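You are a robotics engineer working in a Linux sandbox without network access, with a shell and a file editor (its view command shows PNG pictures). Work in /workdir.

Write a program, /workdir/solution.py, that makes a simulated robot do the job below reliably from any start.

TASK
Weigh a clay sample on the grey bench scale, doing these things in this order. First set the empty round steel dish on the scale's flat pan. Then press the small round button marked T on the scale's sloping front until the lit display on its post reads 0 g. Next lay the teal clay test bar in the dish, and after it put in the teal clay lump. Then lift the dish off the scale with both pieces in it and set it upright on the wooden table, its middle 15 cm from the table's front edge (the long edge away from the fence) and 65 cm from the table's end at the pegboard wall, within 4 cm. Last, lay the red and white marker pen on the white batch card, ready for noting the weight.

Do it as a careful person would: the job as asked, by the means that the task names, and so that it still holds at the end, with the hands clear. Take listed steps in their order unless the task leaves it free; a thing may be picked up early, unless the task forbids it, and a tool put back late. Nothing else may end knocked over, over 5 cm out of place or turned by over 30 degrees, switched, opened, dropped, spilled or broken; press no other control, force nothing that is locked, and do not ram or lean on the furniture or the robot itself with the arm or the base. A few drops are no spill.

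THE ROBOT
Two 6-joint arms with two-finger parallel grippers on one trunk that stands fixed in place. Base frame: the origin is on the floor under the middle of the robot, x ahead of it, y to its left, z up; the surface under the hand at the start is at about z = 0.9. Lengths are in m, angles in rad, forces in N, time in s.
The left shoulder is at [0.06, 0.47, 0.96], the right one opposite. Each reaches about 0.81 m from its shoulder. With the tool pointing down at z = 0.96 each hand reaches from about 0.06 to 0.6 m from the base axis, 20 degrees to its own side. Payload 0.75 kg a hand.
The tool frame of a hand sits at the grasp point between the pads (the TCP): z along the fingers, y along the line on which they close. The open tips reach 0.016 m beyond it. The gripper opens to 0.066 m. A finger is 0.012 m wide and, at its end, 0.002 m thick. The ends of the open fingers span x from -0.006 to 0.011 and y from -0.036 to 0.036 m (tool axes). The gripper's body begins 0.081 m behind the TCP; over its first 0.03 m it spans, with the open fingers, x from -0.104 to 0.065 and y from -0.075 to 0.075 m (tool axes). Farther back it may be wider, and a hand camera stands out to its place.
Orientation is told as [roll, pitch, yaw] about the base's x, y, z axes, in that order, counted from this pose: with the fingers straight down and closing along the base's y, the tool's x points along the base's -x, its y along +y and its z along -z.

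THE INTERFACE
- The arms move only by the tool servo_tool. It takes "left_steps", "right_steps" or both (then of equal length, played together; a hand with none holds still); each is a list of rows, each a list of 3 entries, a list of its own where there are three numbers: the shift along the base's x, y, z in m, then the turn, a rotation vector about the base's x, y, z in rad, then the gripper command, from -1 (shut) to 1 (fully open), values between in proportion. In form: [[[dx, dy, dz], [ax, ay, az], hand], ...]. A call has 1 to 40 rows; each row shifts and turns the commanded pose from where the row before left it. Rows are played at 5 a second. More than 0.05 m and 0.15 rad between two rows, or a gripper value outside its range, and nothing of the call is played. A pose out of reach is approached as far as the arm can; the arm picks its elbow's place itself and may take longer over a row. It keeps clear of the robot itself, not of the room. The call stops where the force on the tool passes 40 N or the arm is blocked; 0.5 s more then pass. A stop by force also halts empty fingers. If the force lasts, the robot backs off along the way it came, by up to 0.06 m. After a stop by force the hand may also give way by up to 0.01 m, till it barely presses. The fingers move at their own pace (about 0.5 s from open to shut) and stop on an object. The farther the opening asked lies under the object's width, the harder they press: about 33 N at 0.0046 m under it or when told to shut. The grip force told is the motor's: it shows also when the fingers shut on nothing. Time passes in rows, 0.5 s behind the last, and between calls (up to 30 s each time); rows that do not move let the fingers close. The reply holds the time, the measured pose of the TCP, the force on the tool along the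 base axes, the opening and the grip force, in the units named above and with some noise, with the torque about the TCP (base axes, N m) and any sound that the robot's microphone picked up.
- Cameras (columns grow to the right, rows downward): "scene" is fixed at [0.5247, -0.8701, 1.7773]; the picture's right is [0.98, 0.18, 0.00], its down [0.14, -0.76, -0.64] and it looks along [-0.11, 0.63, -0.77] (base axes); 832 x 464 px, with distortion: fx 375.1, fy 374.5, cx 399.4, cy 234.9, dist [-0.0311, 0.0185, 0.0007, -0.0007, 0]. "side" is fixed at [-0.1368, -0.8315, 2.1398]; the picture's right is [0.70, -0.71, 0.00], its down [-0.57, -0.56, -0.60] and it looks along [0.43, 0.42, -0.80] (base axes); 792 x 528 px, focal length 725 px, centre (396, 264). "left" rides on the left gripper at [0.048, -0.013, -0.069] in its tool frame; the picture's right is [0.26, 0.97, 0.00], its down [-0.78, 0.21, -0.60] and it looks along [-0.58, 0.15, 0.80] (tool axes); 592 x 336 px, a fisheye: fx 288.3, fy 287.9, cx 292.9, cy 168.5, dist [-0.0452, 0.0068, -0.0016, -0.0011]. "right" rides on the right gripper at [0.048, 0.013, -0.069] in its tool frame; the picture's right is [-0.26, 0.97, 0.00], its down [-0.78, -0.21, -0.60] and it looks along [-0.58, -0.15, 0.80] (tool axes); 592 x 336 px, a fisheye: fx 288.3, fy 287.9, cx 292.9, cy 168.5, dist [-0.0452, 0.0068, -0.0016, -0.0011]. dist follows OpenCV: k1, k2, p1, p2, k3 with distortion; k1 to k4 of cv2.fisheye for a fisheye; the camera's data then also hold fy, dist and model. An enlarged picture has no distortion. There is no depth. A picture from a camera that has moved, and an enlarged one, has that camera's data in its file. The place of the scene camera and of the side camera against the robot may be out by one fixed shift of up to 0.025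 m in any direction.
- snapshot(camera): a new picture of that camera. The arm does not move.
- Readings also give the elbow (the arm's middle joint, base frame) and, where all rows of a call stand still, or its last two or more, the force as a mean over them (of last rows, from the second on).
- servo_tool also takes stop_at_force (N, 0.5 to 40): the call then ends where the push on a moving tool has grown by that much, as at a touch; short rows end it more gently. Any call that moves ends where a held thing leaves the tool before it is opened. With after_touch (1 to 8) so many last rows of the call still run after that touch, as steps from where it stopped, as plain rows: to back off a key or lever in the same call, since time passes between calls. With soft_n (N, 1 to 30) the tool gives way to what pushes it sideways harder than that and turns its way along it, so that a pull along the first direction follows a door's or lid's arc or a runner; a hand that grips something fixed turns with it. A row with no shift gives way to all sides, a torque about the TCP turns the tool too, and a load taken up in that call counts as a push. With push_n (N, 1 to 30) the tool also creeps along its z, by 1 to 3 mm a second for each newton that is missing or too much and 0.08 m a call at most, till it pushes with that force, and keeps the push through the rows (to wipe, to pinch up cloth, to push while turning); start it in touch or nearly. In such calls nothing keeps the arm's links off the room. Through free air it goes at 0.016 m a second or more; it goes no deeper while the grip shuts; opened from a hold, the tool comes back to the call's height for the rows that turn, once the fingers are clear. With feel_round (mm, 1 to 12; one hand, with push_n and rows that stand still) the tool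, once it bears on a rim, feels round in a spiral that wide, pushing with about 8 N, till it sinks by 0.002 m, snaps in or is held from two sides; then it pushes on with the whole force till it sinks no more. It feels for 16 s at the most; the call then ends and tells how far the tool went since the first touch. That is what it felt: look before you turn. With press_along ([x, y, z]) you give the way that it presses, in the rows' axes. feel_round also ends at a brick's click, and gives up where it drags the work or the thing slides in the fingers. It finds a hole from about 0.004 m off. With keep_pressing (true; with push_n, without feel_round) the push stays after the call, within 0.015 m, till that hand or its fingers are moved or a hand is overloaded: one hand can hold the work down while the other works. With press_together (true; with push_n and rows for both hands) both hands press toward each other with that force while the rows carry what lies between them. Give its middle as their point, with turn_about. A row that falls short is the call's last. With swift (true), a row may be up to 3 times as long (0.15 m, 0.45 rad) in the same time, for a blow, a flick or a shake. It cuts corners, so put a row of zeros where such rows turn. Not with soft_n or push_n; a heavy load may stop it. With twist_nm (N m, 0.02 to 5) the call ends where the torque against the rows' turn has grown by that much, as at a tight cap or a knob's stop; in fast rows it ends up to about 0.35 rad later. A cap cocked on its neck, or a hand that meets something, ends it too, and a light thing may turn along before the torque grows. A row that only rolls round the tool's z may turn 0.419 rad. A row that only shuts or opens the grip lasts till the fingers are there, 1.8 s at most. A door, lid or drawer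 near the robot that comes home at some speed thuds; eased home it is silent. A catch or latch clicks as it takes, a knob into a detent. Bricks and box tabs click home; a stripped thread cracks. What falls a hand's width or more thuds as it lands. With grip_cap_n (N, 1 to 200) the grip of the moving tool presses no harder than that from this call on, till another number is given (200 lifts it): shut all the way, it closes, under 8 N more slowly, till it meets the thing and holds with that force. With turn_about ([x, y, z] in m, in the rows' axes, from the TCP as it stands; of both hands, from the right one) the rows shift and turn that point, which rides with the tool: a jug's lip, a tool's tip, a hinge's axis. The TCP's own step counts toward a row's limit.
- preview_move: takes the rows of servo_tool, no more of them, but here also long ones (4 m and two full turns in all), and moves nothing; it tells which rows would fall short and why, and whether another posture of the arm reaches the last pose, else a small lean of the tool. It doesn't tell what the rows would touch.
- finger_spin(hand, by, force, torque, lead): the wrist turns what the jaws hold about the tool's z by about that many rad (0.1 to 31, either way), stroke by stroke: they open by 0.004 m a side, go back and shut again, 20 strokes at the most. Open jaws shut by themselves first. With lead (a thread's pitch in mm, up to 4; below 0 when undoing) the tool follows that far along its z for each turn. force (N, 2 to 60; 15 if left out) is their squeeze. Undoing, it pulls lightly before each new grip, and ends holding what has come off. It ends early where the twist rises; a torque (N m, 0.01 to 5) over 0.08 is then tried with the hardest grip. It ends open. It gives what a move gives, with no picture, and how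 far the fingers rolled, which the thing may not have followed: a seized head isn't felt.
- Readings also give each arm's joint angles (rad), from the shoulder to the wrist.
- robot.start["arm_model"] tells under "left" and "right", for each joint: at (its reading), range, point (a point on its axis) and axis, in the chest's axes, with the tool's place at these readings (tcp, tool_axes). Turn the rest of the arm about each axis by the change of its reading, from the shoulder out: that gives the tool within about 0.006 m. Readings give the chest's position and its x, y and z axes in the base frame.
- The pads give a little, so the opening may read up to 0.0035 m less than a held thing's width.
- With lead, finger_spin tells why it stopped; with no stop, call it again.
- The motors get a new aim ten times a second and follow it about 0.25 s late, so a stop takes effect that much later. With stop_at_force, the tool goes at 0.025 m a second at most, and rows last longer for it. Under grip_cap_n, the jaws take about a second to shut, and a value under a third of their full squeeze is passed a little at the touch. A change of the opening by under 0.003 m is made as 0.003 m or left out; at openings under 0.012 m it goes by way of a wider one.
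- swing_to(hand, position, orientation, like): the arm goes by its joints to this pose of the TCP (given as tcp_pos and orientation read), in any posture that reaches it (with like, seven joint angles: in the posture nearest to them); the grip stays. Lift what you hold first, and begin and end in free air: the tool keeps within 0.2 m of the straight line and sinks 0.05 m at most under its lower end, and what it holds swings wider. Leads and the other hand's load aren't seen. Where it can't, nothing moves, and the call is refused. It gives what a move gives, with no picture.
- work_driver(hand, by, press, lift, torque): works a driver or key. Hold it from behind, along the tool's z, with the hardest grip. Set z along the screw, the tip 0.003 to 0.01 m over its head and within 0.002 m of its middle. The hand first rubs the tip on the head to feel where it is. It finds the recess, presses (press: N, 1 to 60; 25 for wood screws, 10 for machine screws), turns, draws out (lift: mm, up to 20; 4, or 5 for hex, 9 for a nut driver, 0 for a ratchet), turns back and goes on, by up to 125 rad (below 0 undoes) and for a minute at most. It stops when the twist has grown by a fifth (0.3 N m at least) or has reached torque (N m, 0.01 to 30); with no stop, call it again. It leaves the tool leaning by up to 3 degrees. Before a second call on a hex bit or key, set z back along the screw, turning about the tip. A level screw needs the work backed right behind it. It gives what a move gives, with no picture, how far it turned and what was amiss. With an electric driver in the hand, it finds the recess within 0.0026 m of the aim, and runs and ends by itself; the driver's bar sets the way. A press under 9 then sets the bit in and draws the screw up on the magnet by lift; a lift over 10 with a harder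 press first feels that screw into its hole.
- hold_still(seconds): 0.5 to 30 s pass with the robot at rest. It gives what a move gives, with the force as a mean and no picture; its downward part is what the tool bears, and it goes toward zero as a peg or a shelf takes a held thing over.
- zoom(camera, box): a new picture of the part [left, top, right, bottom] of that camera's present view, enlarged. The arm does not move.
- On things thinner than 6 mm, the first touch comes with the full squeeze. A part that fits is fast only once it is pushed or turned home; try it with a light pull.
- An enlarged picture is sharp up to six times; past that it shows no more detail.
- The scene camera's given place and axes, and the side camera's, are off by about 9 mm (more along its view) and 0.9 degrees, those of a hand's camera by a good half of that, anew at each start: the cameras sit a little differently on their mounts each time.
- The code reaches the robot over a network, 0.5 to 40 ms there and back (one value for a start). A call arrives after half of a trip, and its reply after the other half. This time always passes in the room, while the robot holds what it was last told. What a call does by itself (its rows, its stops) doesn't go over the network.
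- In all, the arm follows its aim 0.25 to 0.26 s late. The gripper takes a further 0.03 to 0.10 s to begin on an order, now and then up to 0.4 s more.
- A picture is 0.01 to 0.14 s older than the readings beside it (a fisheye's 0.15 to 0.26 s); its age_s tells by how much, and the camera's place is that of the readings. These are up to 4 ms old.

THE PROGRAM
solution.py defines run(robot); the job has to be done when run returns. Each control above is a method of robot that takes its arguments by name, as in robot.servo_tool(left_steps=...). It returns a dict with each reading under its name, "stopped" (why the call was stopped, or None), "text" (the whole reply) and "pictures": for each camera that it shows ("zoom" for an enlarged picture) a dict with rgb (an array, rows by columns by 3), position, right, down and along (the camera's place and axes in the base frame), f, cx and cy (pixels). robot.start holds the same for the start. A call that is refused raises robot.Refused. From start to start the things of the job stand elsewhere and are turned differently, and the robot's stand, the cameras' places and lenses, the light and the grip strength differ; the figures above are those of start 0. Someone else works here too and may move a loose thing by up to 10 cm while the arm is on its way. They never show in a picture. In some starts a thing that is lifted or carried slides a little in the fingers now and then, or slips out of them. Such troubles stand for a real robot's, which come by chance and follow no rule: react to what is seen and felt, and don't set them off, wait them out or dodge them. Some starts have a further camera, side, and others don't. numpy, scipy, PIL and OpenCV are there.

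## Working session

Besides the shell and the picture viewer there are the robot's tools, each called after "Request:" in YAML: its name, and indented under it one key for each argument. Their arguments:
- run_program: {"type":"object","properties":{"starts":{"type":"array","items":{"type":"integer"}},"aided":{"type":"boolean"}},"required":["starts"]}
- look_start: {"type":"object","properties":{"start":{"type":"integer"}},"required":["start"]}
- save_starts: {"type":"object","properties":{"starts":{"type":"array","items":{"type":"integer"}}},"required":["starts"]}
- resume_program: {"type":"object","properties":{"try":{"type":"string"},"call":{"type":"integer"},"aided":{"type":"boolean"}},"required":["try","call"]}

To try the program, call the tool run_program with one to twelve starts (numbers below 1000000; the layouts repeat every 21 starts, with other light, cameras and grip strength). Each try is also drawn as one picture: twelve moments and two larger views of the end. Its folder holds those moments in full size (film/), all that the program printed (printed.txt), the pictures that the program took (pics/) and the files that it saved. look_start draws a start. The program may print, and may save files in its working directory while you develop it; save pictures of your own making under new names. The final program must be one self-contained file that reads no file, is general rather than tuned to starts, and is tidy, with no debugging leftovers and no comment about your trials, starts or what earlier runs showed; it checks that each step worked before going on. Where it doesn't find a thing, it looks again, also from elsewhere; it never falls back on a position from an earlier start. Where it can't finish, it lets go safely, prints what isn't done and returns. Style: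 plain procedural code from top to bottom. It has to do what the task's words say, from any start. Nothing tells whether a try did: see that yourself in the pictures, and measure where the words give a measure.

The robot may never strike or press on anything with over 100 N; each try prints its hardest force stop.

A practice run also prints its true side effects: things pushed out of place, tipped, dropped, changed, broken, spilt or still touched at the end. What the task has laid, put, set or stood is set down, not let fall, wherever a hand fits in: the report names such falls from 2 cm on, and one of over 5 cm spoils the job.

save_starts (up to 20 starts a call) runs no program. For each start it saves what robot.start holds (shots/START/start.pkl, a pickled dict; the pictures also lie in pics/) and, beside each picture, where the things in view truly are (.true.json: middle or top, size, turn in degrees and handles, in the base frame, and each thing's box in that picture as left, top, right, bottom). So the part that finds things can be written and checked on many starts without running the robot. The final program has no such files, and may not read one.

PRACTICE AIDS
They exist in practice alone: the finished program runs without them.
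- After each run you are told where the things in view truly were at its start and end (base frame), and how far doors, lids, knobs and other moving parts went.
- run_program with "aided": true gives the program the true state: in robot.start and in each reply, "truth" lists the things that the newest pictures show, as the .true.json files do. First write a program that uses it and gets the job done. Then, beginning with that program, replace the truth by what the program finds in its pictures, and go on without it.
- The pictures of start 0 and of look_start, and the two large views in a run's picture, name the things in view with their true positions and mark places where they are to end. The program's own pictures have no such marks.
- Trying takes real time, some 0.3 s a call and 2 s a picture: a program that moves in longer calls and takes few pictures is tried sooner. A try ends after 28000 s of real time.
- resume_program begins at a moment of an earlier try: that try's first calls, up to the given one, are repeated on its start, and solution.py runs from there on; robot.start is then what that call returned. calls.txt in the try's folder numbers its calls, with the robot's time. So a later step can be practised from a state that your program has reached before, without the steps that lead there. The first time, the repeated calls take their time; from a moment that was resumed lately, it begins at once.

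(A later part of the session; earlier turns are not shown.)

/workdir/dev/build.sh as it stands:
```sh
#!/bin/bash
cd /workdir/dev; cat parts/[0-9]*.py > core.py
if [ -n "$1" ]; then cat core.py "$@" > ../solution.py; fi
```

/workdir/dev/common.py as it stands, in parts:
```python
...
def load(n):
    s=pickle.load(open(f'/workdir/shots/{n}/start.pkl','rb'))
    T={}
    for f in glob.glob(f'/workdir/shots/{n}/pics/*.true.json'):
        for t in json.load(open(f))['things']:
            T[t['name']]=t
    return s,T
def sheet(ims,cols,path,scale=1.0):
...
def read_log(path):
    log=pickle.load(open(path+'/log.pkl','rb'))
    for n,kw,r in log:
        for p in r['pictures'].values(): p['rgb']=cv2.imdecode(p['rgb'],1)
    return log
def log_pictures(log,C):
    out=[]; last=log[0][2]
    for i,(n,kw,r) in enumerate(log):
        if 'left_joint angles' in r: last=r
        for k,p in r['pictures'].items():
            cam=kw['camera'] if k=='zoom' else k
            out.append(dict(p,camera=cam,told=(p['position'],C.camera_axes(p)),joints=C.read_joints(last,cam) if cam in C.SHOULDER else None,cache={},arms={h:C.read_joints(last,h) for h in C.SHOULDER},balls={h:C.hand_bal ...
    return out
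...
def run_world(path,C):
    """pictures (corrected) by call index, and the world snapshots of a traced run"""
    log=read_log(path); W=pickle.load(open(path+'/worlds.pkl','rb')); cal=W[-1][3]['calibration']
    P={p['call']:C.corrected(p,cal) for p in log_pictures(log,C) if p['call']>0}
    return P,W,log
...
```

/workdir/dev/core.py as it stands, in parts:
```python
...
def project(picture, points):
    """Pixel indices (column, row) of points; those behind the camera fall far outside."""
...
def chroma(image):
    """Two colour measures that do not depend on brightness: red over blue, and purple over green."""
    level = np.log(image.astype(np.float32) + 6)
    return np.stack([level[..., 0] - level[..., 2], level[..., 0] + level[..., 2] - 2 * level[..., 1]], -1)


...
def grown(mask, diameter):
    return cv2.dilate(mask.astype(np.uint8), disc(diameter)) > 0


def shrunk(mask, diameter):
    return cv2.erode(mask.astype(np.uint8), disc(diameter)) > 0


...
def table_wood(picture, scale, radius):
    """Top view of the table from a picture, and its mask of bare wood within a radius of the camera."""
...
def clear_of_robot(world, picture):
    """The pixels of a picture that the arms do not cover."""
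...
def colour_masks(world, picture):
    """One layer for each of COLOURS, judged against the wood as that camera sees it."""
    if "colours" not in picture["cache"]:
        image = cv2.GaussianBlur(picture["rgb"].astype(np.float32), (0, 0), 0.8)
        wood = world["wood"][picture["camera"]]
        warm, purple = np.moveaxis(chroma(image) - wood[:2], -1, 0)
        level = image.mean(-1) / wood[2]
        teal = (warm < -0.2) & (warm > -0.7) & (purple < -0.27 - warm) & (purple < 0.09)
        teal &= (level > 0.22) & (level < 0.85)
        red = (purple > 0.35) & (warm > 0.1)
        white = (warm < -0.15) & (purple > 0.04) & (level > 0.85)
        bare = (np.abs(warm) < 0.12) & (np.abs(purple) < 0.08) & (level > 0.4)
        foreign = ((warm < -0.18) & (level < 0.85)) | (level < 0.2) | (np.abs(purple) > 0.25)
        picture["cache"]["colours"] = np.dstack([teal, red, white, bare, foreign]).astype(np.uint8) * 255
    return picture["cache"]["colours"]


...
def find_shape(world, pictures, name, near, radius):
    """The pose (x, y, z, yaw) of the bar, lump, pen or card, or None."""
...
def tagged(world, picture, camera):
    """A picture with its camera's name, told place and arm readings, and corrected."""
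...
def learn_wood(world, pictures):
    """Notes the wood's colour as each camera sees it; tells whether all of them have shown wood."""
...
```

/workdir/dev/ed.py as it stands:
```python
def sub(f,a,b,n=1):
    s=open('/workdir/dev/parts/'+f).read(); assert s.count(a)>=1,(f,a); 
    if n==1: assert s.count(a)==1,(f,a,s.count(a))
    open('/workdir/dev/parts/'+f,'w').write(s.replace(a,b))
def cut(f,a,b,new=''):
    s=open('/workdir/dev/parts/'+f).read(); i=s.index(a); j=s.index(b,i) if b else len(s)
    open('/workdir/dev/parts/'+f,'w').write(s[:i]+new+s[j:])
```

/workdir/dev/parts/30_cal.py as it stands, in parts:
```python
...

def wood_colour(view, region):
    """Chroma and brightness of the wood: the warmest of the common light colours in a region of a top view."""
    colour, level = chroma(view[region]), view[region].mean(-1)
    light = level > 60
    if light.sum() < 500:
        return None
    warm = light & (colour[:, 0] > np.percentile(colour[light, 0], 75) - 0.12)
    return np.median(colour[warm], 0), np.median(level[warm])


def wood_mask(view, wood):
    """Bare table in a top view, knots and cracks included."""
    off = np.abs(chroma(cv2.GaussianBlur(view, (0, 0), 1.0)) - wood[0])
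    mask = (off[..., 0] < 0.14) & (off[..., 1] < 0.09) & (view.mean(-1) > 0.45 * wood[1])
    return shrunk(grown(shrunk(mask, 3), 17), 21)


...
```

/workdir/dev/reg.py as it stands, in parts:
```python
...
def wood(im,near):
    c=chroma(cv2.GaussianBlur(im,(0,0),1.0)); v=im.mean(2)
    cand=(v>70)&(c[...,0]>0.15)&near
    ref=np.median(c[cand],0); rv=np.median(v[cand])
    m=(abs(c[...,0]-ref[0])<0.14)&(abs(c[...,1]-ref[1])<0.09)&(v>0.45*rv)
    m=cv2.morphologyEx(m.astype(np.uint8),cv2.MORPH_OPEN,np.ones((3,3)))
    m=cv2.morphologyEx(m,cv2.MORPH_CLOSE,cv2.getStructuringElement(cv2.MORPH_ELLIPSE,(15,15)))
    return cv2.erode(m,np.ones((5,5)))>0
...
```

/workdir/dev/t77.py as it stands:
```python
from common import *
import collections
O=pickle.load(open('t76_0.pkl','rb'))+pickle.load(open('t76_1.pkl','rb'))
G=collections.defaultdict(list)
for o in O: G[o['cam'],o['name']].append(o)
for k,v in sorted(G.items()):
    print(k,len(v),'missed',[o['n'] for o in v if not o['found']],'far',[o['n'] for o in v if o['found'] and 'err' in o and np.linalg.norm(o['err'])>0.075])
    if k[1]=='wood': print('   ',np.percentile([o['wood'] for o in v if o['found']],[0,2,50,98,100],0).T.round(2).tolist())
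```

View /workdir/view/a.png

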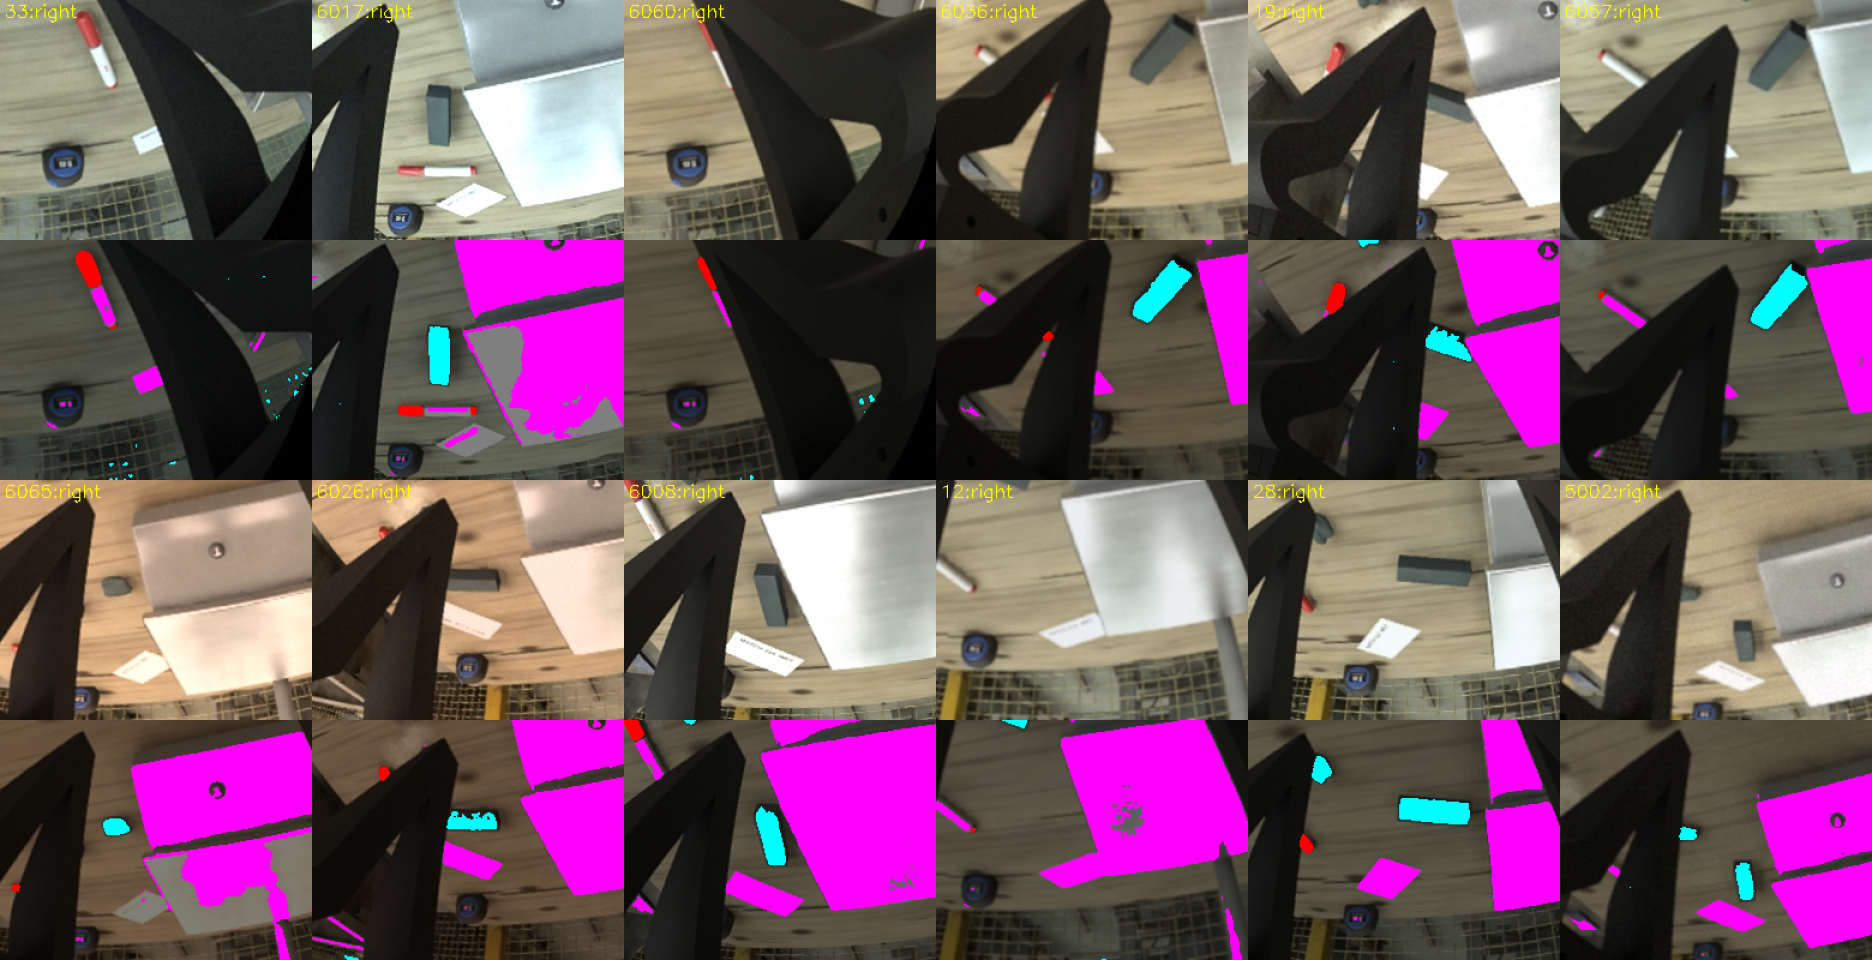

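```bash
cd /workdir/dev; export OMP_NUM_THREADS=1 OPENBLAS_NUM_THREADS=1; cat > t79.py <<'EOF'
from common import *
import core as C,sys
LAY=pickle.load(open('layouts.pkl','rb'))
for a in '6085:scene 6085:right 6001:scene 37:side 6043:side 6007:right 19:right 6026:right 0:right 16:right'.split():
    n,cam=a.split(':'); n=int(n); s,T=load(n); L=LAY[n%21]
    w=dict(dict.fromkeys(C.THINGS),reply=s,load=dict.fromkeys(C.SHOULDER),calibration=np.zeros(36),wood={},scale=L['scale'],front=L['front'],end=L['end'],clutter=[],last={})
    p=C.tagged(w,s['pictures'][cam],cam)
    C.table_wood(p,w['scale'],0.5 if cam in C.SHOULDER else 3.0); C.learn_wood(w,[p]); teal=C.colour_masks(w,p)[...,0]>0
    image=cv2.GaussianBlur(p['rgb'].astype(np.float32),(0,0),0.8); wood=w['wood'][cam]
    warm,purple=np.moveaxis(C.chroma(image)-wood[:2],-1,0); level=image.mean(-1)/wood[2]
    k,lab,st,cen=cv2.connectedComponentsWithStats(teal.astype(np.uint8)); u=C.project(p,np.array(T['clay test bar']['centre']))
    j=min([i for i in range(1,k) if st[i,4]>60],key=lambda i:np.linalg.norm(cen[i]-u)); top=lab==j
    dark=C.grown(top,9)&~teal&(level<0.33)
    f=lambda m:' '.join('%s[%.2f %.2f %.2f]'%(nm,*np.percentile(v[m],[10,50,90])) for nm,v in (('w',warm),('p',purple),('l',level)))
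    print(a,'top',top.sum(),f(top)); print('       dark',dark.sum(),f(dark))
    if cam=='right':
        fin=(level<0.33)&C.shrunk(C.clear_of_robot(w,p)<0.5,25)&(level>0.05); print('       finger',f(fin))
EOF
python t79.py
```

```text
6085:scene top 323 w[-0.36 -0.34 -0.27] p[-0.06 -0.03 0.01] l[0.26 0.63 0.66]
       dark 167 w[-0.26 -0.22 -0.11] p[-0.08 -0.04 -0.00] l[0.18 0.20 0.22]
6085:right top 415 w[-0.34 -0.33 -0.25] p[-0.06 -0.03 0.02] l[0.25 0.65 0.70]
       dark 168 w[-0.24 -0.20 -0.08] p[-0.06 -0.04 -0.01] l[0.20 0.22 0.27]
       finger w[-0.22 -0.17 -0.06] p[-0.02 0.04 0.08] l[0.16 0.22 0.29]
6001:scene top 301 w[-0.36 -0.33 -0.25] p[-0.06 -0.03 0.02] l[0.24 0.64 0.68]
       dark 184 w[-0.24 -0.21 -0.05] p[-0.08 -0.03 0.01] l[0.19 0.21 0.25]
37:side top 504 w[-0.37 -0.34 -0.26] p[-0.05 -0.02 0.02] l[0.25 0.69 0.73]
       dark 207 w[-0.27 -0.23 -0.06] p[-0.06 -0.02 0.02] l[0.19 0.22 0.26]
6043:side top 480 w[-0.36 -0.34 -0.28] p[-0.06 -0.02 0.02] l[0.23 0.65 0.68]
       dark 254 w[-0.30 -0.26 -0.19] p[-0.08 -0.02 0.03] l[0.17 0.21 0.22]
6007:right top 460 w[-0.35 -0.34 -0.29] p[-0.03 0.01 0.03] l[0.32 0.60 0.62]
       dark 248 w[-0.29 -0.27 -0.07] p[-0.02 0.02 0.04] l[0.19 0.21 0.23]
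       finger w[-0.20 -0.12 -0.01] p[-0.03 0.04 0.09] l[0.13 0.18 0.27]
19:right top 561 w[-0.35 -0.34 -0.30] p[-0.04 -0.00 0.04] l[0.29 0.66 0.68]
       dark 183 w[-0.30 -0.22 -0.14] p[-0.01 0.03 0.07] l[0.21 0.27 0.31]
       finger w[-0.20 -0.15 -0.05] p[-0.03 0.04 0.09] l[0.14 0.21 0.29]
6026:right top 478 w[-0.35 -0.34 -0.31] p[-0.03 0.02 0.04] l[0.37 0.65 0.68]
       dark 100 w[-0.22 -0.08 -0.04] p[-0.02 0.01 0.05] l[0.18 0.21 0.31]
       finger w[-0.17 -0.11 0.02] p[-0.03 0.04 0.09] l[0.13 0.19 0.28]
0:right top 503 w[-0.35 -0.34 -0.31] p[-0.03 0.02 0.05] l[0.36 0.65 0.68]
       dark 93 w[-0.30 -0.16 -0.09] p[-0.01 0.03 0.09] l[0.20 0.23 0.33]
       finger w[-0.22 -0.16 -0.06] p[-0.02 0.05 0.11] l[0.15 0.21 0.29]
16:right top 400 w[-0.35 -0.33 -0.26] p[-0.06 -0.03 0.03] l[0.25 0.62 0.68]
       dark 155 w[-0.25 -0.19 -0.08] p[-0.06 -0.03 -0.01] l[0.20 0.22 0.28]
       finger w[-0.22 -0.17 -0.06] p[-0.01 0.06 0.10] l[0.15 0.22 0.29]
```

```bash
cd /workdir/dev; export OMP_NUM_THREADS=1 OPENBLAS_NUM_THREADS=1; cp core.py core_old.py; cat > _e.py <<'EOF'
from ed import *
sub('30_cal.py','    light = level > 60\n','    light = (level > 60) & (colour[:, 0] < 0.65)  # the fence and the pegboard are far warmer than the wood\n')
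sub('55_find.py','''        red = (purple > 0.35)''','''        shaded = (warm < -0.12) & (purple < 0.08) & (level > 0.1) & (level < 0.36)
        teal |= shaded & grown(shrunk(teal & (level > 0.4), 3), 41)
        red = (purple > 0.35)''')
sub('55_find.py','''(purple > 0.04) & (level > 0.85)
''','''(purple > 0.04) & (level > 0.85)
        white |= (image.max(-1) > 243) & (image[..., 2] > 1.35 * wood[2] * np.exp(-wood[0] / 2))
''')
EOF
python _e.py; ./build.sh; python lint.py core.py; cat > t80.py <<'EOF'
from common import *
import core as C, core_old as D, sys, glob
cv2.setNumThreads(1)
NAMES=dict(bar='clay test bar',lump='clay lump',pen='marker pen',card='batch card')
out=[]
for path in sorted(glob.glob('/workdir/runs/02[45]_*'))[int(sys.argv[1])::2]:
    P,W,log=run_world(path,C)
    for n,fn,a,w in W:
        if fn!='find' or a[0]=='dish' or len(a)<3 or n not in P or P[n]['camera'] not in C.SHOULDER: continue
        t=None
        for i in range(n,0,-1):
            t=next((x for x in log[i][2].get('truth',[]) or [] if x['name']==NAMES[a[0]]),None)
            if t: break
        if t is None or np.linalg.norm(np.array(t['centre'])[:2]-a[1][:2])>0.05: continue
        r=[]
        for M in (D,C):
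            fits=[]; inner=M.fit_shape
            def spy(*x):
                f=inner(*x); fits.append(f[1]); return f
            M.fit_shape=spy
            pose=M.find_shape(dict(w),[dict(P[n],cache={})],a[0],a[1],a[2]); M.fit_shape=inner
            r.append((None if pose is None else pose[:2]-np.array(t['centre'])[:2],max(fits,default=0)))
        out.append((path[-12:],n,a[0],r))
pickle.dump(out,open('t80_%s.pkl'%sys.argv[1],'wb'))
EOF
time (python t80.py 0 & python t80.py 1; wait); cat > t81.py <<'EOF'
from common import *
O=pickle.load(open('t80_0.pkl','rb'))+pickle.load(open('t80_1.pkl','rb'))
for name in ('bar','lump','pen','card'):
    R=[o for o in O if o[2]==name]; both=[o for o in R if o[3][0][0] is not None and o[3][1][0] is not None]
    print(name,len(R),'found old/new',[sum(o[3][k][0] is not None for o in R) for k in (0,1)],'overlap p0,5,50',[np.percentile([o[3][k][1] for o in both],[0,5,50]).round(2) for k in (0,1)],'err mean',[round(1e3*np.mean([np.linalg.norm(o[3][k][0]) for o in both]),2) for k in (0,1)],'shift max',round(1e3*max(np.linalg.norm(o[3][0][0]-o[3][1][0]) for o in both),1))
    print('   lost',[(o[0],o[1]) for o in R if o[3][1][0] is None])
EOF
python t81.py
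```

```text
unused top: []
lambdas [312, 325, 326, 330, 378, 961, 1200, 1832, 477, 919, 924, 959]
bar 140 found old/new [137, 138] overlap p0,5,50 [array([0.69, 0.79, 0.85]), array([0.6 , 0.84, 0.87])] err mean [np.float64(5.85), np.float64(5.68)] shift max 18.2
   lost [('024_start226', 273), ('024_start226', 279)]
lump 111 found old/new [107, 110] overlap p0,5,50 [array([0.79, 0.88, 0.93]), array([0.66, 0.85, 0.92])] err mean [np.float64(5.47), np.float64(5.37)] shift max 5.6
   lost [('025_start226', 232)]
pen 33 found old/new [33, 33] overlap p0,5,50 [array([0.78, 0.8 , 0.9 ]), array([0.78, 0.8 , 0.9 ])] err mean [np.float64(6.16), np.float64(6.2)] shift max 1.0
   lost []
card 24 found old/new [24, 24] overlap p0,5,50 [array([0.93, 0.94, 0.98]), array([0.93, 0.94, 0.98])] err mean [np.float64(6.16), np.float64(6.16)] shift max 0.0
   lost []
real	1m11.817s
user	2m14.174s
sys	0m0.830s
```

```bash
cd /workdir/dev; export OMP_NUM_THREADS=1 OPENBLAS_NUM_THREADS=1; cat > t82.py <<'EOF'
from common import *
import core as C, core_old as D, glob
O=pickle.load(open('t80_0.pkl','rb'))+pickle.load(open('t80_1.pkl','rb'))
both=[o for o in O if o[3][0][0] is not None and o[3][1][0] is not None]
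S=sorted(both,key=lambda o:-np.linalg.norm(o[3][0][0]-o[3][1][0]))[:3]+sorted(both,key=lambda o:o[3][1][1]-o[3][0][1])[:3]+[o for o in O if o[3][1][0] is None][::2]
ims=[]
for r,n,name,res in S:
    print(r,n,name,[(None if e is None else (e*1e3).round(1),round(float(v),2)) for e,v in res])
    P,W,log=run_world(glob.glob('/workdir/runs/*'+r)[0],C); w,a=next((w,a) for m,fn,a,w in W if m==n and fn=='find' and a[0]==name)
    p=P[n]; u=C.project(p,a[1][:3]).astype(int); x0=int(np.clip(u[0]-110,0,p['rgb'].shape[1]-220)); y0=int(np.clip(u[1]-90,0,p['rgb'].shape[0]-180))
    old,new=[M.colour_masks(w,dict(p,cache={}))[...,0]>0 for M in (D,C)]; o=p['rgb'].copy(); o[new]=(255,128,0); o[old]=(0,255,255); o[C.clear_of_robot(w,p)<0.5]//=3
    ims.append(np.vstack([p['rgb'][y0:y0+180,x0:x0+220],o[y0:y0+180,x0:x0+220]]))
sheet(ims,8,'/workdir/view/a.png',1.1)
EOF
python t82.py
```

```text
024_start226 282 bar [(array([25.4,  3.2]), 0.79), (array([38.9, -9.1]), 0.6)]
025_start226 232 bar [(array([  4.6, -15.4]), 0.72), (array([ 3.1, -2. ]), 0.86)]
/025_start17 157 bar [(array([12.7, 14.8]), 0.88), (array([5. , 5.9]), 0.9)]Traceback (most recent call last):
  File "/workdir/dev/t82.py", line 9, in <module>
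    P,W,log=run_world(glob.glob('/workdir/runs/*'+r)[0],C); w,a=next((w,a) for m,fn,a,w in W if m==n and fn=='find' and a[0]==name)
                      ~~~~~~~~~~~~~~~~~~~~~~~~~~~~~~^^^
IndexError: list index out of range
```

View /workdir/view/a.png

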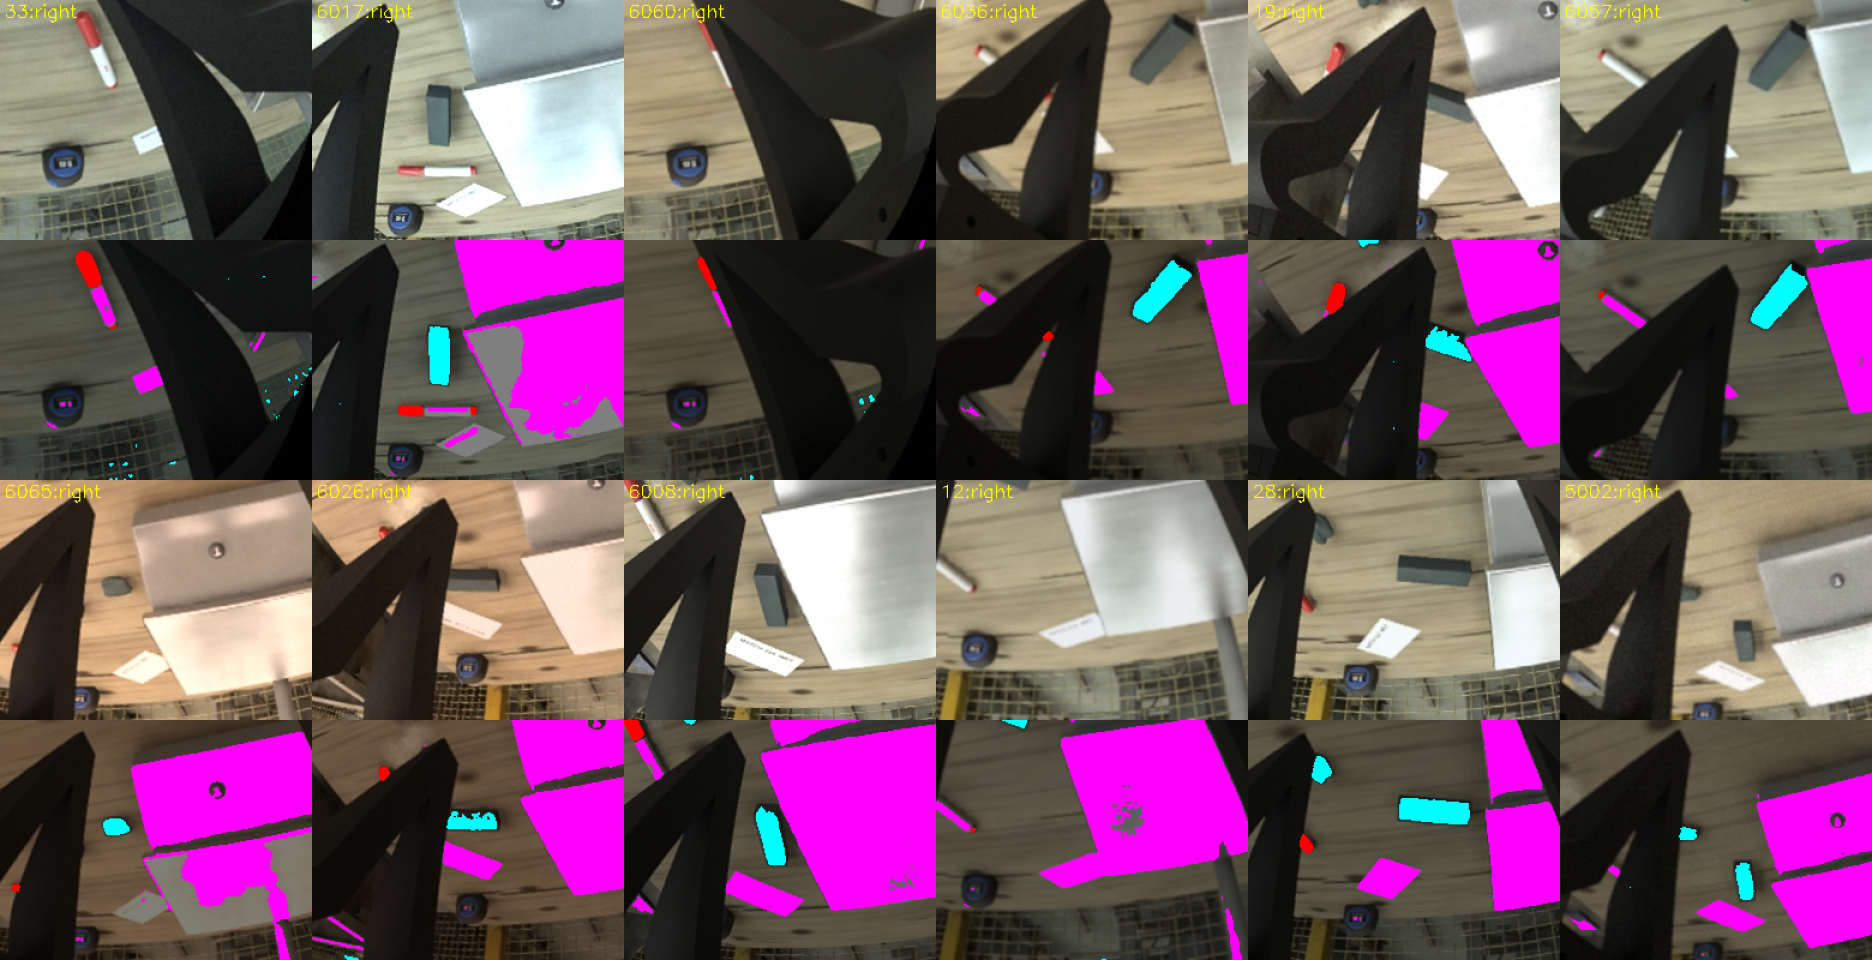

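```bash
cd /workdir/dev; export OMP_NUM_THREADS=1 OPENBLAS_NUM_THREADS=1; sed -i "s#'/workdir/runs/\*'+r)#'/workdir/runs/*'+r.lstrip('/'))#" t82.py; python t82.py
```

```text
024_start226 282 bar [(array([25.4,  3.2]), 0.79), (array([38.9, -9.1]), 0.6)]
025_start226 232 bar [(array([  4.6, -15.4]), 0.72), (array([ 3.1, -2. ]), 0.86)]
/025_start17 157 bar [(array([12.7, 14.8]), 0.88), (array([5. , 5.9]), 0.9)]
024_start226 282 bar [(array([25.4,  3.2]), 0.79), (array([38.9, -9.1]), 0.6)]
024_start226 273 lump [(array([-30.2,  31.6]), 0.81), (array([-32.8,  26.7]), 0.66)]
_start900003 179 lump [(array([-2.4,  0.2]), 0.94), (array([-2.9, -1. ]), 0.82)]
025_start226 232 lump [(None, 0.96), (None, 0.97)]
024_start226 279 bar [(None, 0.0), (None, 0.62)]
```

View /workdir/view/a.png

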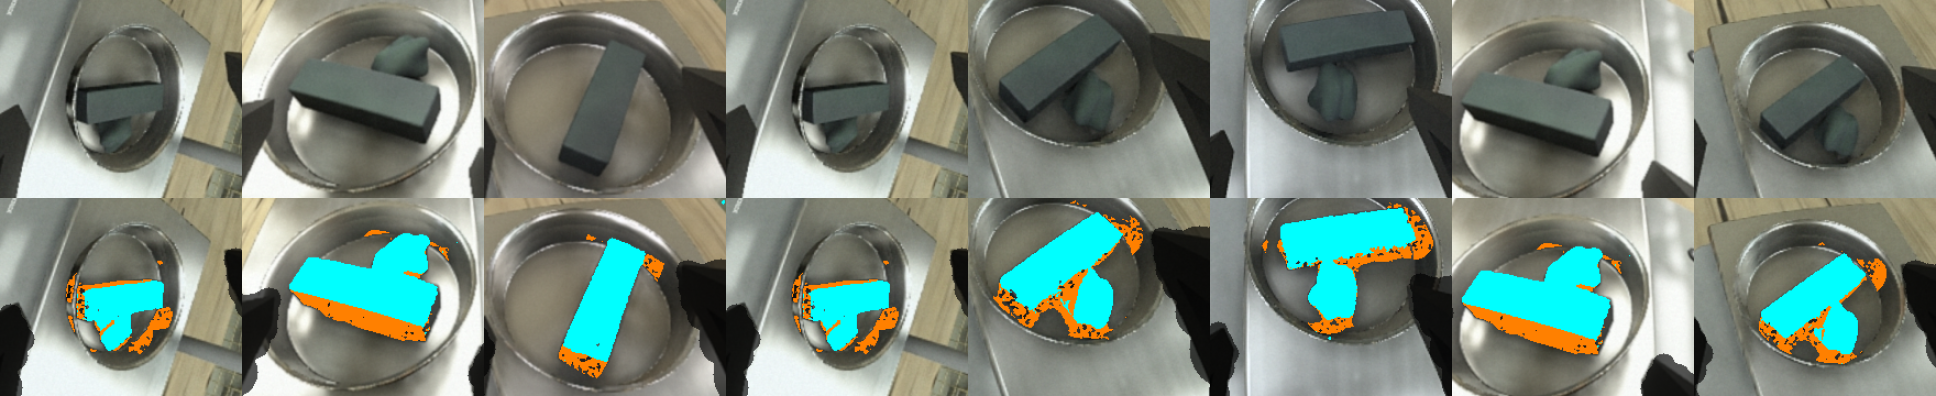

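```bash
cd /workdir/dev; export OMP_NUM_THREADS=1 OPENBLAS_NUM_THREADS=1; (python t76.py 0 & python t76.py 1; wait); python t77.py; ./build.sh rec.py; grep -n "^NO_SIDE" rec.py
```

```text
('left', 'wood') 160 missed [6075] far []
    [[0.21, 0.23, 0.31, 0.41, 0.51], [-0.21, -0.19, -0.14, -0.11, -0.1], [123.96, 129.73, 164.11, 202.87, 235.2]]
('right', 'bar') 105 missed [] far []
('right', 'card') 126 missed [6036, 19, 6057] far [12, 6008, 6018, 6072, 6092, 3, 6029, 900009]
('right', 'lump') 100 missed [28, 6048, 7] far []
('right', 'pen') 15 missed [6060, 33] far []
('right', 'wood') 160 missed [] far []
    [[0.14, 0.18, 0.3, 0.43, 0.53], [-0.21, -0.17, -0.13, -0.07, -0.07], [117.47, 132.91, 156.97, 185.1, 200.41]]
('scene', 'bar') 156 missed [6012] far []
('scene', 'card') 159 missed [] far []
('scene', 'lump') 154 missed [6063, 6085] far []
('scene', 'pen') 157 missed [] far []
('scene', 'wood') 160 missed [] far []
    [[0.19, 0.23, 0.32, 0.41, 0.42], [-0.2, -0.18, -0.14, -0.11, -0.09], [117.59, 129.25, 146.54, 170.58, 185.95]]
('side', 'bar') 127 missed [] far []
('side', 'card') 153 missed [6019] far []
('side', 'lump') 132 missed [] far []
('side', 'pen') 156 missed [] far []
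('side', 'wood') 160 missed [] far []
    [[0.03, 0.21, 0.31, 0.42, 0.43], [-0.22, -0.18, -0.15, -0.11, -0.1], [103.93, 121.88, 145.46, 165.61, 184.17]]
7:NO_SIDE=False
```

Request:
run_program:
  starts: [5002,5009,6017,6065,6047,6085,6075,6028]
  aided: true

```text
start 5002: the program ran to its end; ended at 767 s after 404 calls; force stops 0; side effects: none; picture: runs/033_start5002/film.png
truly, at the start (base frame, m): steel parts dish middle [0.734, 0.309, 0.921], turned 155.0 degrees; bench scale pan top [0.671, -0.06, 1.005], turned -90.0 degrees; bench scale tare button middle [0.507, -0.12, 0.964], slid to -0.0 (shut 0.0, open 0.002); clay test bar middle [0.668, -0.298, 0.912], turned 164.0 degrees; clay lump middle [0.525, -0.34, 0.909], turned 64.0 degrees; marker pen middle [0.59, -0.515, 0.909], turned 19.0 degrees; batch card middle [0.806, -0.381, 0.901], turned 27.0 degrees
truly, at the end (base frame, m): steel parts dish middle [0.42, 0.226, 0.921], turned 124.0 degrees; bench scale pan top [0.671, -0.06, 1.005], turned -90.0 degrees; bench scale tare button middle [0.507, -0.12, 0.964], slid to -0.0 (shut 0.0, open 0.002); clay test bar middle [0.406, 0.234, 0.926], turned -126.0 degrees; clay lump middle [0.452, 0.21, 0.923], turned 67.0 degrees; side table top [0.635, 0.08, 0.9], turned -90.0 degrees; marker pen middle [0.783, -0.384, 0.911], turned 12.0 degrees; batch card middle [0.799, -0.382, 0.901], turned 27.0 degrees
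truly, parts that move: bench scale tare button slides from 0 (shut) to 2 (open) mm: -0 at the start, -0 to 2 on the way, -0 at the end
The job is done.

start 5009: the program ran to its end; ended at 642 s after 320 calls; force stops 0; side effects: none; picture: runs/033_start5009/film.png
truly, at the start (base frame, m): steel parts dish middle [0.64, 0.155, 0.921], turned 30.0 degrees; bench scale pan top [0.56, -0.124, 1.005], turned -90.0 degrees; bench scale tare button middle [0.396, -0.184, 0.964], slid to -0.0 (shut 0.0, open 0.002); clay test bar middle [0.561, -0.367, 0.912], turned 158.0 degrees; clay lump middle [0.334, -0.329, 0.909], turned 32.0 degrees; marker pen middle [0.69, -0.429, 0.909], turned -101.0 degrees; batch card middle [0.819, -0.416, 0.901], turned 122.0 degrees; bench scale middle [0.54, -0.124, 1.11], turned -90.0 degrees
truly, at the end (base frame, m): steel parts dish middle [0.42, 0.229, 0.921], turned 38.0 degrees; bench scale pan top [0.56, -0.124, 1.005], turned -90.0 degrees; bench scale tare button middle [0.396, -0.184, 0.964], slid to -0.0 (shut 0.0, open 0.002); clay test bar middle [0.41, 0.233, 0.926], turned -118.0 degrees; clay lump middle [0.436, 0.196, 0.923], turned 112.0 degrees; side table top [0.635, 0.08, 0.9], turned -90.0 degrees; marker pen middle [0.798, -0.416, 0.912], turned -179.0 degrees; batch card middle [0.821, -0.416, 0.901], turned 122.0 degrees
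truly, parts that move: bench scale tare button slides from 0 (shut) to 2 (open) mm: -0 at the start, -0 to 2 on the way, -0 at the end
The job is done.

start 6017: the program ran to its end; ended at 698 s after 347 calls; force stops 0; side effects: none; picture: runs/033_start6017/film.png
truly, at the start (base frame, m): steel parts dish middle [0.64, 0.155, 0.921], turned 30.0 degrees; bench scale pan top [0.56, -0.124, 1.005], turned -90.0 degrees; bench scale tare button middle [0.396, -0.184, 0.964], slid to -0.0 (shut 0.0, open 0.002); clay test bar middle [0.561, -0.367, 0.912], turned 158.0 degrees; clay lump middle [0.334, -0.329, 0.909], turned 32.0 degrees; marker pen middle [0.69, -0.429, 0.909], turned -101.0 degrees; batch card middle [0.819, -0.416, 0.901], turned 122.0 degrees; bench scale middle [0.54, -0.124, 1.11], turned -90.0 degrees
truly, at the end (base frame, m): steel parts dish middle [0.419, 0.228, 0.921], turned 39.0 degrees; bench scale pan top [0.56, -0.124, 1.005], turned -90.0 degrees; bench scale tare button middle [0.396, -0.184, 0.964], slid to -0.0 (shut 0.0, open 0.002); clay test bar middle [0.408, 0.233, 0.926], turned -119.0 degrees; clay lump middle [0.434, 0.196, 0.923], turned 111.0 degrees; side table top [0.635, 0.08, 0.9], turned -90.0 degrees; marker pen middle [0.808, -0.407, 0.912], turned -178.0 degrees; batch card middle [0.822, -0.416, 0.901], turned 122.0 degrees
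truly, parts that move: bench scale tare button slides from 0 (shut) to 2 (open) mm: -0 at the start, -0 to 2 on the way, -0 at the end
The job is done.

start 6065: the program ran to its end; ended at 710 s after 351 calls; force stops 0; side effects: none; picture: runs/033_start6065/film.png
truly, at the start (base frame, m): steel parts dish middle [0.755, 0.325, 0.921], turned -173.0 degrees; bench scale pan top [0.621, -0.06, 1.005], turned -90.0 degrees; bench scale tare button middle [0.457, -0.12, 0.964], slid to -0.0 (shut 0.0, open 0.002); clay test bar middle [0.581, -0.398, 0.912], turned -79.0 degrees; clay lump middle [0.543, -0.275, 0.909], turned -104.0 degrees; marker pen middle [0.7, -0.5, 0.909], turned -110.0 degrees; batch card middle [0.805, -0.32, 0.901], turned 128.0 degrees; bench scale middle [0.601, -0.06, 1.11], turned -90.0 degrees
truly, at the end (base frame, m): steel parts dish middle [0.414, 0.236, 0.921], turned 149.0 degrees; bench scale pan top [0.621, -0.06, 1.005], turned -90.0 degrees; bench scale tare button middle [0.457, -0.12, 0.964], slid to -0.0 (shut 0.0, open 0.002); clay test bar middle [0.418, 0.243, 0.926], turned 172.0 degrees; clay lump middle [0.397, 0.208, 0.923], turned -134.0 degrees; marker pen middle [0.79, -0.312, 0.912], turned -173.0 degrees; batch card middle [0.806, -0.32, 0.901], turned 128.0 degrees
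truly, parts that move: bench scale tare button slides from 0 (shut) to 2 (open) mm: -0 at the start, -0 to 2 on the way, -0 at the end
The job is done.

start 6047: the program ran to its end; ended at 673 s after 318 calls; force stops 0; side effects: none; picture: runs/033_start6047/film.png
truly, at the start (base frame, m): steel parts dish middle [0.682, 0.055, 0.921], turned -85.0 degrees; bench scale pan top [0.56, -0.275, 1.005], turned -90.0 degrees; bench scale tare button middle [0.396, -0.335, 0.964], slid to -0.0 (shut 0.0, open 0.002); clay test bar middle [0.557, -0.575, 0.912], turned 76.0 degrees; clay lump middle [0.427, -0.569, 0.909], turned 4.0 degrees; side table top [0.635, -0.02, 0.9], turned -90.0 degrees; marker pen middle [0.484, -0.692, 0.909], turned 154.0 degrees; batch card middle [0.68, -0.651, 0.901], turned -138.0 degrees; bench scale middle [0.54, -0.275, 1.11], turned -90.0 degrees
truly, at the end (base frame, m): steel parts dish middle [0.424, 0.136, 0.921], turned -32.0 degrees; bench scale pan top [0.56, -0.275, 1.005], turned -90.0 degrees; bench scale tare button middle [0.396, -0.335, 0.964], slid to -0.0 (shut 0.0, open 0.002); clay test bar middle [0.431, 0.141, 0.926], turned 124.0 degrees; clay lump middle [0.398, 0.109, 0.923], turned -143.0 degrees; side table top [0.635, -0.02, 0.9], turned -90.0 degrees; marker pen middle [0.682, -0.645, 0.911], turned 178.0 degrees; batch card middle [0.678, -0.645, 0.901], turned -139.0 degrees; bench scale middle [0.54, -0.275, 1.11], turned -90.0 degrees
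truly, parts that move: bench scale tare button slides from 0 (shut) to 2 (open) mm: -0 at the start, -0 to 2 on the way, -0 at the end
The job is done.

start 6085: the program ran to its end; ended at 660 s after 345 calls; force stops 0; side effects: none; picture: runs/033_start6085/film.png
truly, at the start (base frame, m): steel parts dish middle [0.761, 0.229, 0.921], turned 98.0 degrees; bench scale pan top [0.61, -0.041, 1.005], turned -90.0 degrees; bench scale tare button middle [0.446, -0.101, 0.964], slid to -0.0 (shut 0.0, open 0.002); clay test bar middle [0.641, -0.386, 0.912], turned -163.0 degrees; clay lump middle [0.428, -0.275, 0.909], turned 13.0 degrees; side table top [0.685, 0.13, 0.9], turned -90.0 degrees; marker pen middle [0.528, -0.473, 0.909], turned -77.0 degrees; batch card middle [0.795, -0.373, 0.901], turned -174.0 degrees; bench scale middle [0.59, -0.041, 1.11], turned -90.0 degrees
truly, at the end (base frame, m): steel parts dish middle [0.467, 0.28, 0.921], turned 125.0 degrees; bench scale pan top [0.61, -0.041, 1.005], turned -90.0 degrees; bench scale tare button middle [0.446, -0.101, 0.964], slid to -0.0 (shut 0.0, open 0.002); clay test bar middle [0.476, 0.282, 0.926], turned -68.0 degrees; clay lump middle [0.439, 0.265, 0.923], turned 73.0 degrees; side table top [0.685, 0.13, 0.9], turned -90.0 degrees; marker pen middle [0.774, -0.377, 0.911], turned -8.0 degrees; batch card middle [0.794, -0.373, 0.901], turned -173.0 degrees
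truly, parts that move: bench scale tare button slides from 0 (shut) to 2 (open) mm: -0 at the start, -0 to 2 on the way, -0 at the end
The job is done.

start 6075: the program ran to its end; ended at 206 s after 107 calls; force stops 0; side effects: none; picture: runs/033_start6075/film.png
truly, at the start (base frame, m): steel parts dish middle [0.596, 0.263, 0.921], turned -21.0 degrees; bench scale pan top [0.56, -0.071, 1.005], turned -90.0 degrees; bench scale tare button middle [0.396, -0.131, 0.964], slid to -0.0 (shut 0.0, open 0.002); clay test bar middle [0.545, -0.352, 0.912], turned -11.0 degrees; clay lump middle [0.396, -0.327, 0.909], turned 83.0 degrees; side table top [0.635, 0.13, 0.9], turned -90.0 degrees; marker pen middle [0.492, -0.486, 0.909], turned -30.0 degrees; batch card middle [0.78, -0.333, 0.901], turned 86.0 degrees; bench scale middle [0.54, -0.071, 1.11], turned -90.0 degrees
truly, at the end (base frame, m): steel parts dish middle [0.596, 0.263, 0.921], turned -21.0 degrees; bench scale pan top [0.56, -0.071, 1.005], turned -90.0 degrees; bench scale tare button middle [0.396, -0.131, 0.964], slid to -0.0 (shut 0.0, open 0.002); clay test bar middle [0.545, -0.352, 0.912], turned -11.0 degrees; clay lump middle [0.396, -0.327, 0.909], turned 83.0 degrees; side table top [0.635, 0.13, 0.9], turned -90.0 degrees; marker pen middle [0.492, -0.486, 0.909], turned -30.0 degrees; batch card middle [0.78, -0.333, 0.901], turned 86.0 degrees
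truly, parts that move: bench scale tare button slides from 0 (shut) to 2 (open) mm: -0 at the start, -0 to -0 on the way, -0 at the end
Not done: set the dish on the pan; set the display to 0 g; lay the bar in the dish; put the lump in the dish; set the dish on the table; lay the pen on the card.

start 6028: the program ran to its end; ended at 589 s after 291 calls; force stops 0; side effects: none; picture: runs/033_start6028/film.png
truly, at the start (base frame, m): steel parts dish middle [0.633, 0.264, 0.921], turned 0.0 degrees; bench scale pan top [0.542, -0.11, 1.005], turned -90.0 degrees; bench scale tare button middle [0.378, -0.17, 0.964], slid to -0.0 (shut 0.0, open 0.002); clay test bar middle [0.537, -0.373, 0.912], turned 30.0 degrees; clay lump middle [0.375, -0.33, 0.909], turned -136.0 degrees; marker pen middle [0.45, -0.507, 0.909], turned 99.0 degrees; batch card middle [0.789, -0.434, 0.901], turned 18.0 degrees; bench scale middle [0.522, -0.11, 1.11], turned -90.0 degrees
truly, at the end (base frame, m): steel parts dish middle [0.367, 0.181, 0.921], turned 8.0 degrees; bench scale pan top [0.542, -0.11, 1.005], turned -90.0 degrees; bench scale tare button middle [0.378, -0.17, 0.964], slid to -0.0 (shut 0.0, open 0.002); clay test bar middle [0.375, 0.19, 0.926], turned 124.0 degrees; clay lump middle [0.354, 0.153, 0.923], turned -128.0 degrees; marker pen middle [0.766, -0.44, 0.911], turned -176.0 degrees; batch card middle [0.781, -0.435, 0.901], turned 18.0 degrees
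truly, parts that move: bench scale tare button slides from 0 (shut) to 2 (open) mm: -0 at the start, -0 to 2 on the way, -0 at the end
The job is done.
```

```bash
cd /workdir/dev; python - <<'EOF'
from common import *
ims=[]
for n,cams in ((6075,('left','right','scene')),(6047,('side',)),(6015,('left',)),(6007,('left',))):
    s,T=load(n)
    for c in cams: ims.append(cv2.resize(s['pictures'][c]['rgb'],(592,336)))
sheet(ims,3,'/workdir/view/a.png')
EOF
```

```text
(no output)
```

View /workdir/view/a.png

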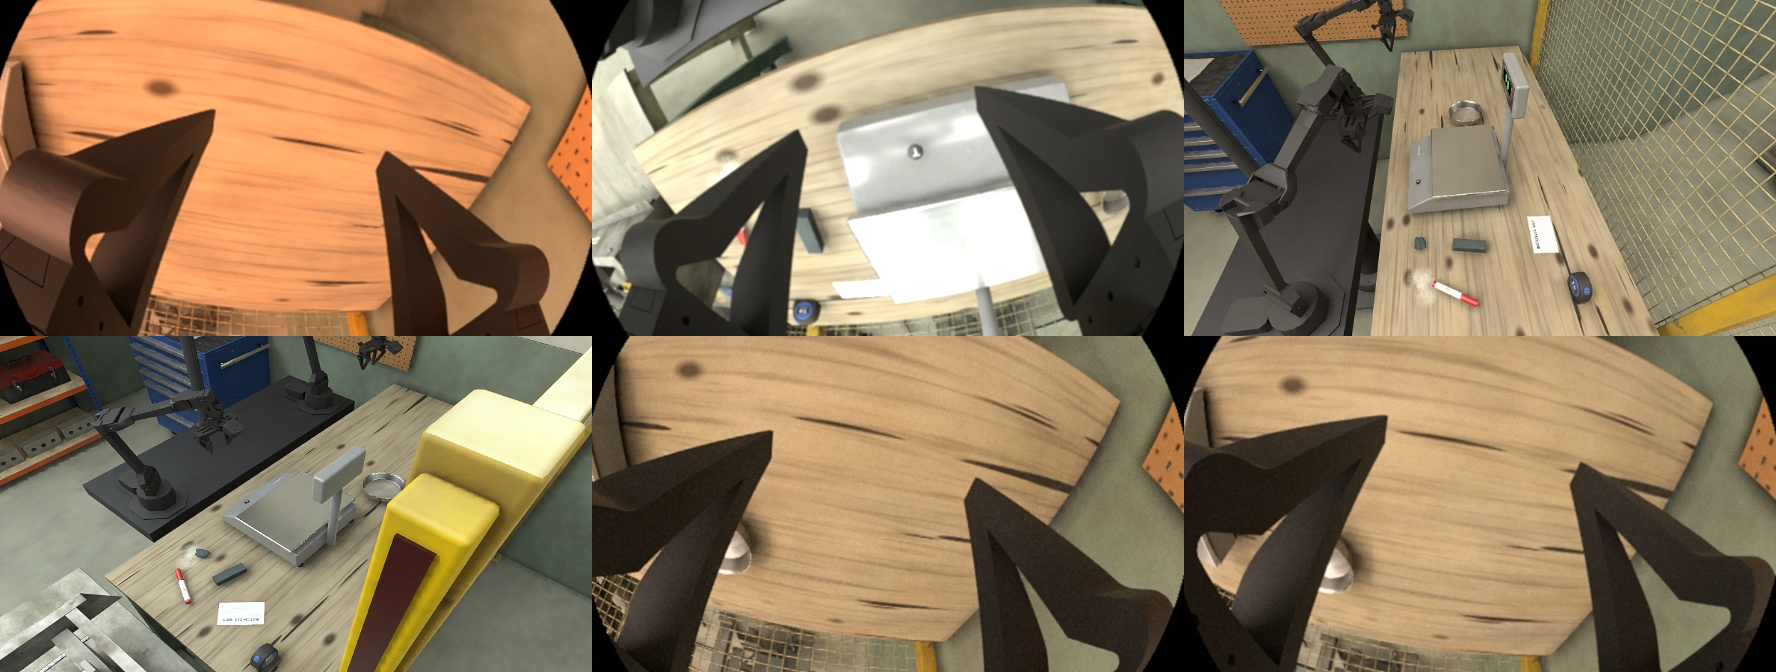

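```bash
cd /workdir/dev; export OMP_NUM_THREADS=1 OPENBLAS_NUM_THREADS=1; ./build.sh; cp core.py core_old.py; cat > _e.py <<'EOF'
from ed import *
cut('30_cal.py','def wood_colour','def wood_mask','''def wood_colour(view, region):
    """Chroma and brightness of the wood: the commonest light colour in a region of a top view."""
    light = view[region & (view.mean(-1) > 60)][::5]
    if len(light) < 100:
        return None
    colour, level = chroma(light), light.mean(-1)
    alike = (np.abs(colour - colour[::len(light) // 100, None]) < (0.09, 0.06)).all(-1)
    wood = alike[(alike @ level).argmax()]
    return np.median(colour[wood], 0), np.median(level[wood])


''')
EOF
python _e.py; ./build.sh; python lint.py core.py; cat > t83.py <<'EOF'
from common import *
import core as C, core_old as D, sys, glob
cv2.setNumThreads(1)
LAY=pickle.load(open('layouts.pkl','rb')); k=int(sys.argv[1]); bad=[]; count=0
def both(p,scale):
    r=[]
    for M in (D,C):
        q=dict(p,cache={}); M.table_wood(q,scale,0.5 if p['camera'] in C.SHOULDER else 3.0); w=q['cache']['wood']; r.append(np.r_[w] if w else np.zeros(3))
    return r
for n in sorted(int(d) for d in os.listdir('/workdir/shots'))[k::2]:
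    s,T=load(n)
    for cam,p in s['pictures'].items():
        a,b=both(dict(p,camera=cam),LAY[n%21]['scale']); count+=1
        if np.abs(a-b)[:2].max()>0.03 or abs(a[2]-b[2])>12: print(n,cam,a.round(2),b.round(2))
for path in sorted(glob.glob('/workdir/runs/033_*')+glob.glob('/workdir/runs/025_*'))[k::2]:
    log=read_log(path); n=int(path.split('start')[1])
    for p in log_pictures(log[:57],C):
        if p['camera'] in C.SHOULDER:
            a,b=both(p,LAY[n%21]['scale']); count+=1
            if (np.abs(a-b)[:2].max()>0.03 or abs(a[2]-b[2])>12) and n!=6075: print(path[-9:],p['call'],p['camera'],a.round(2),b.round(2))
print(count)
EOF
time (python t83.py 0 & python t83.py 1; wait)
```

```text
unused top: []
lambdas [312, 325, 326, 330, 378, 962, 1201, 1833, 478, 920, 925, 960]
6075 left [0. 0. 0.] [  0.85  -0.02 173.01]
442
442
real	3m7.952s
user	5m45.469s
sys	0m19.431s
```

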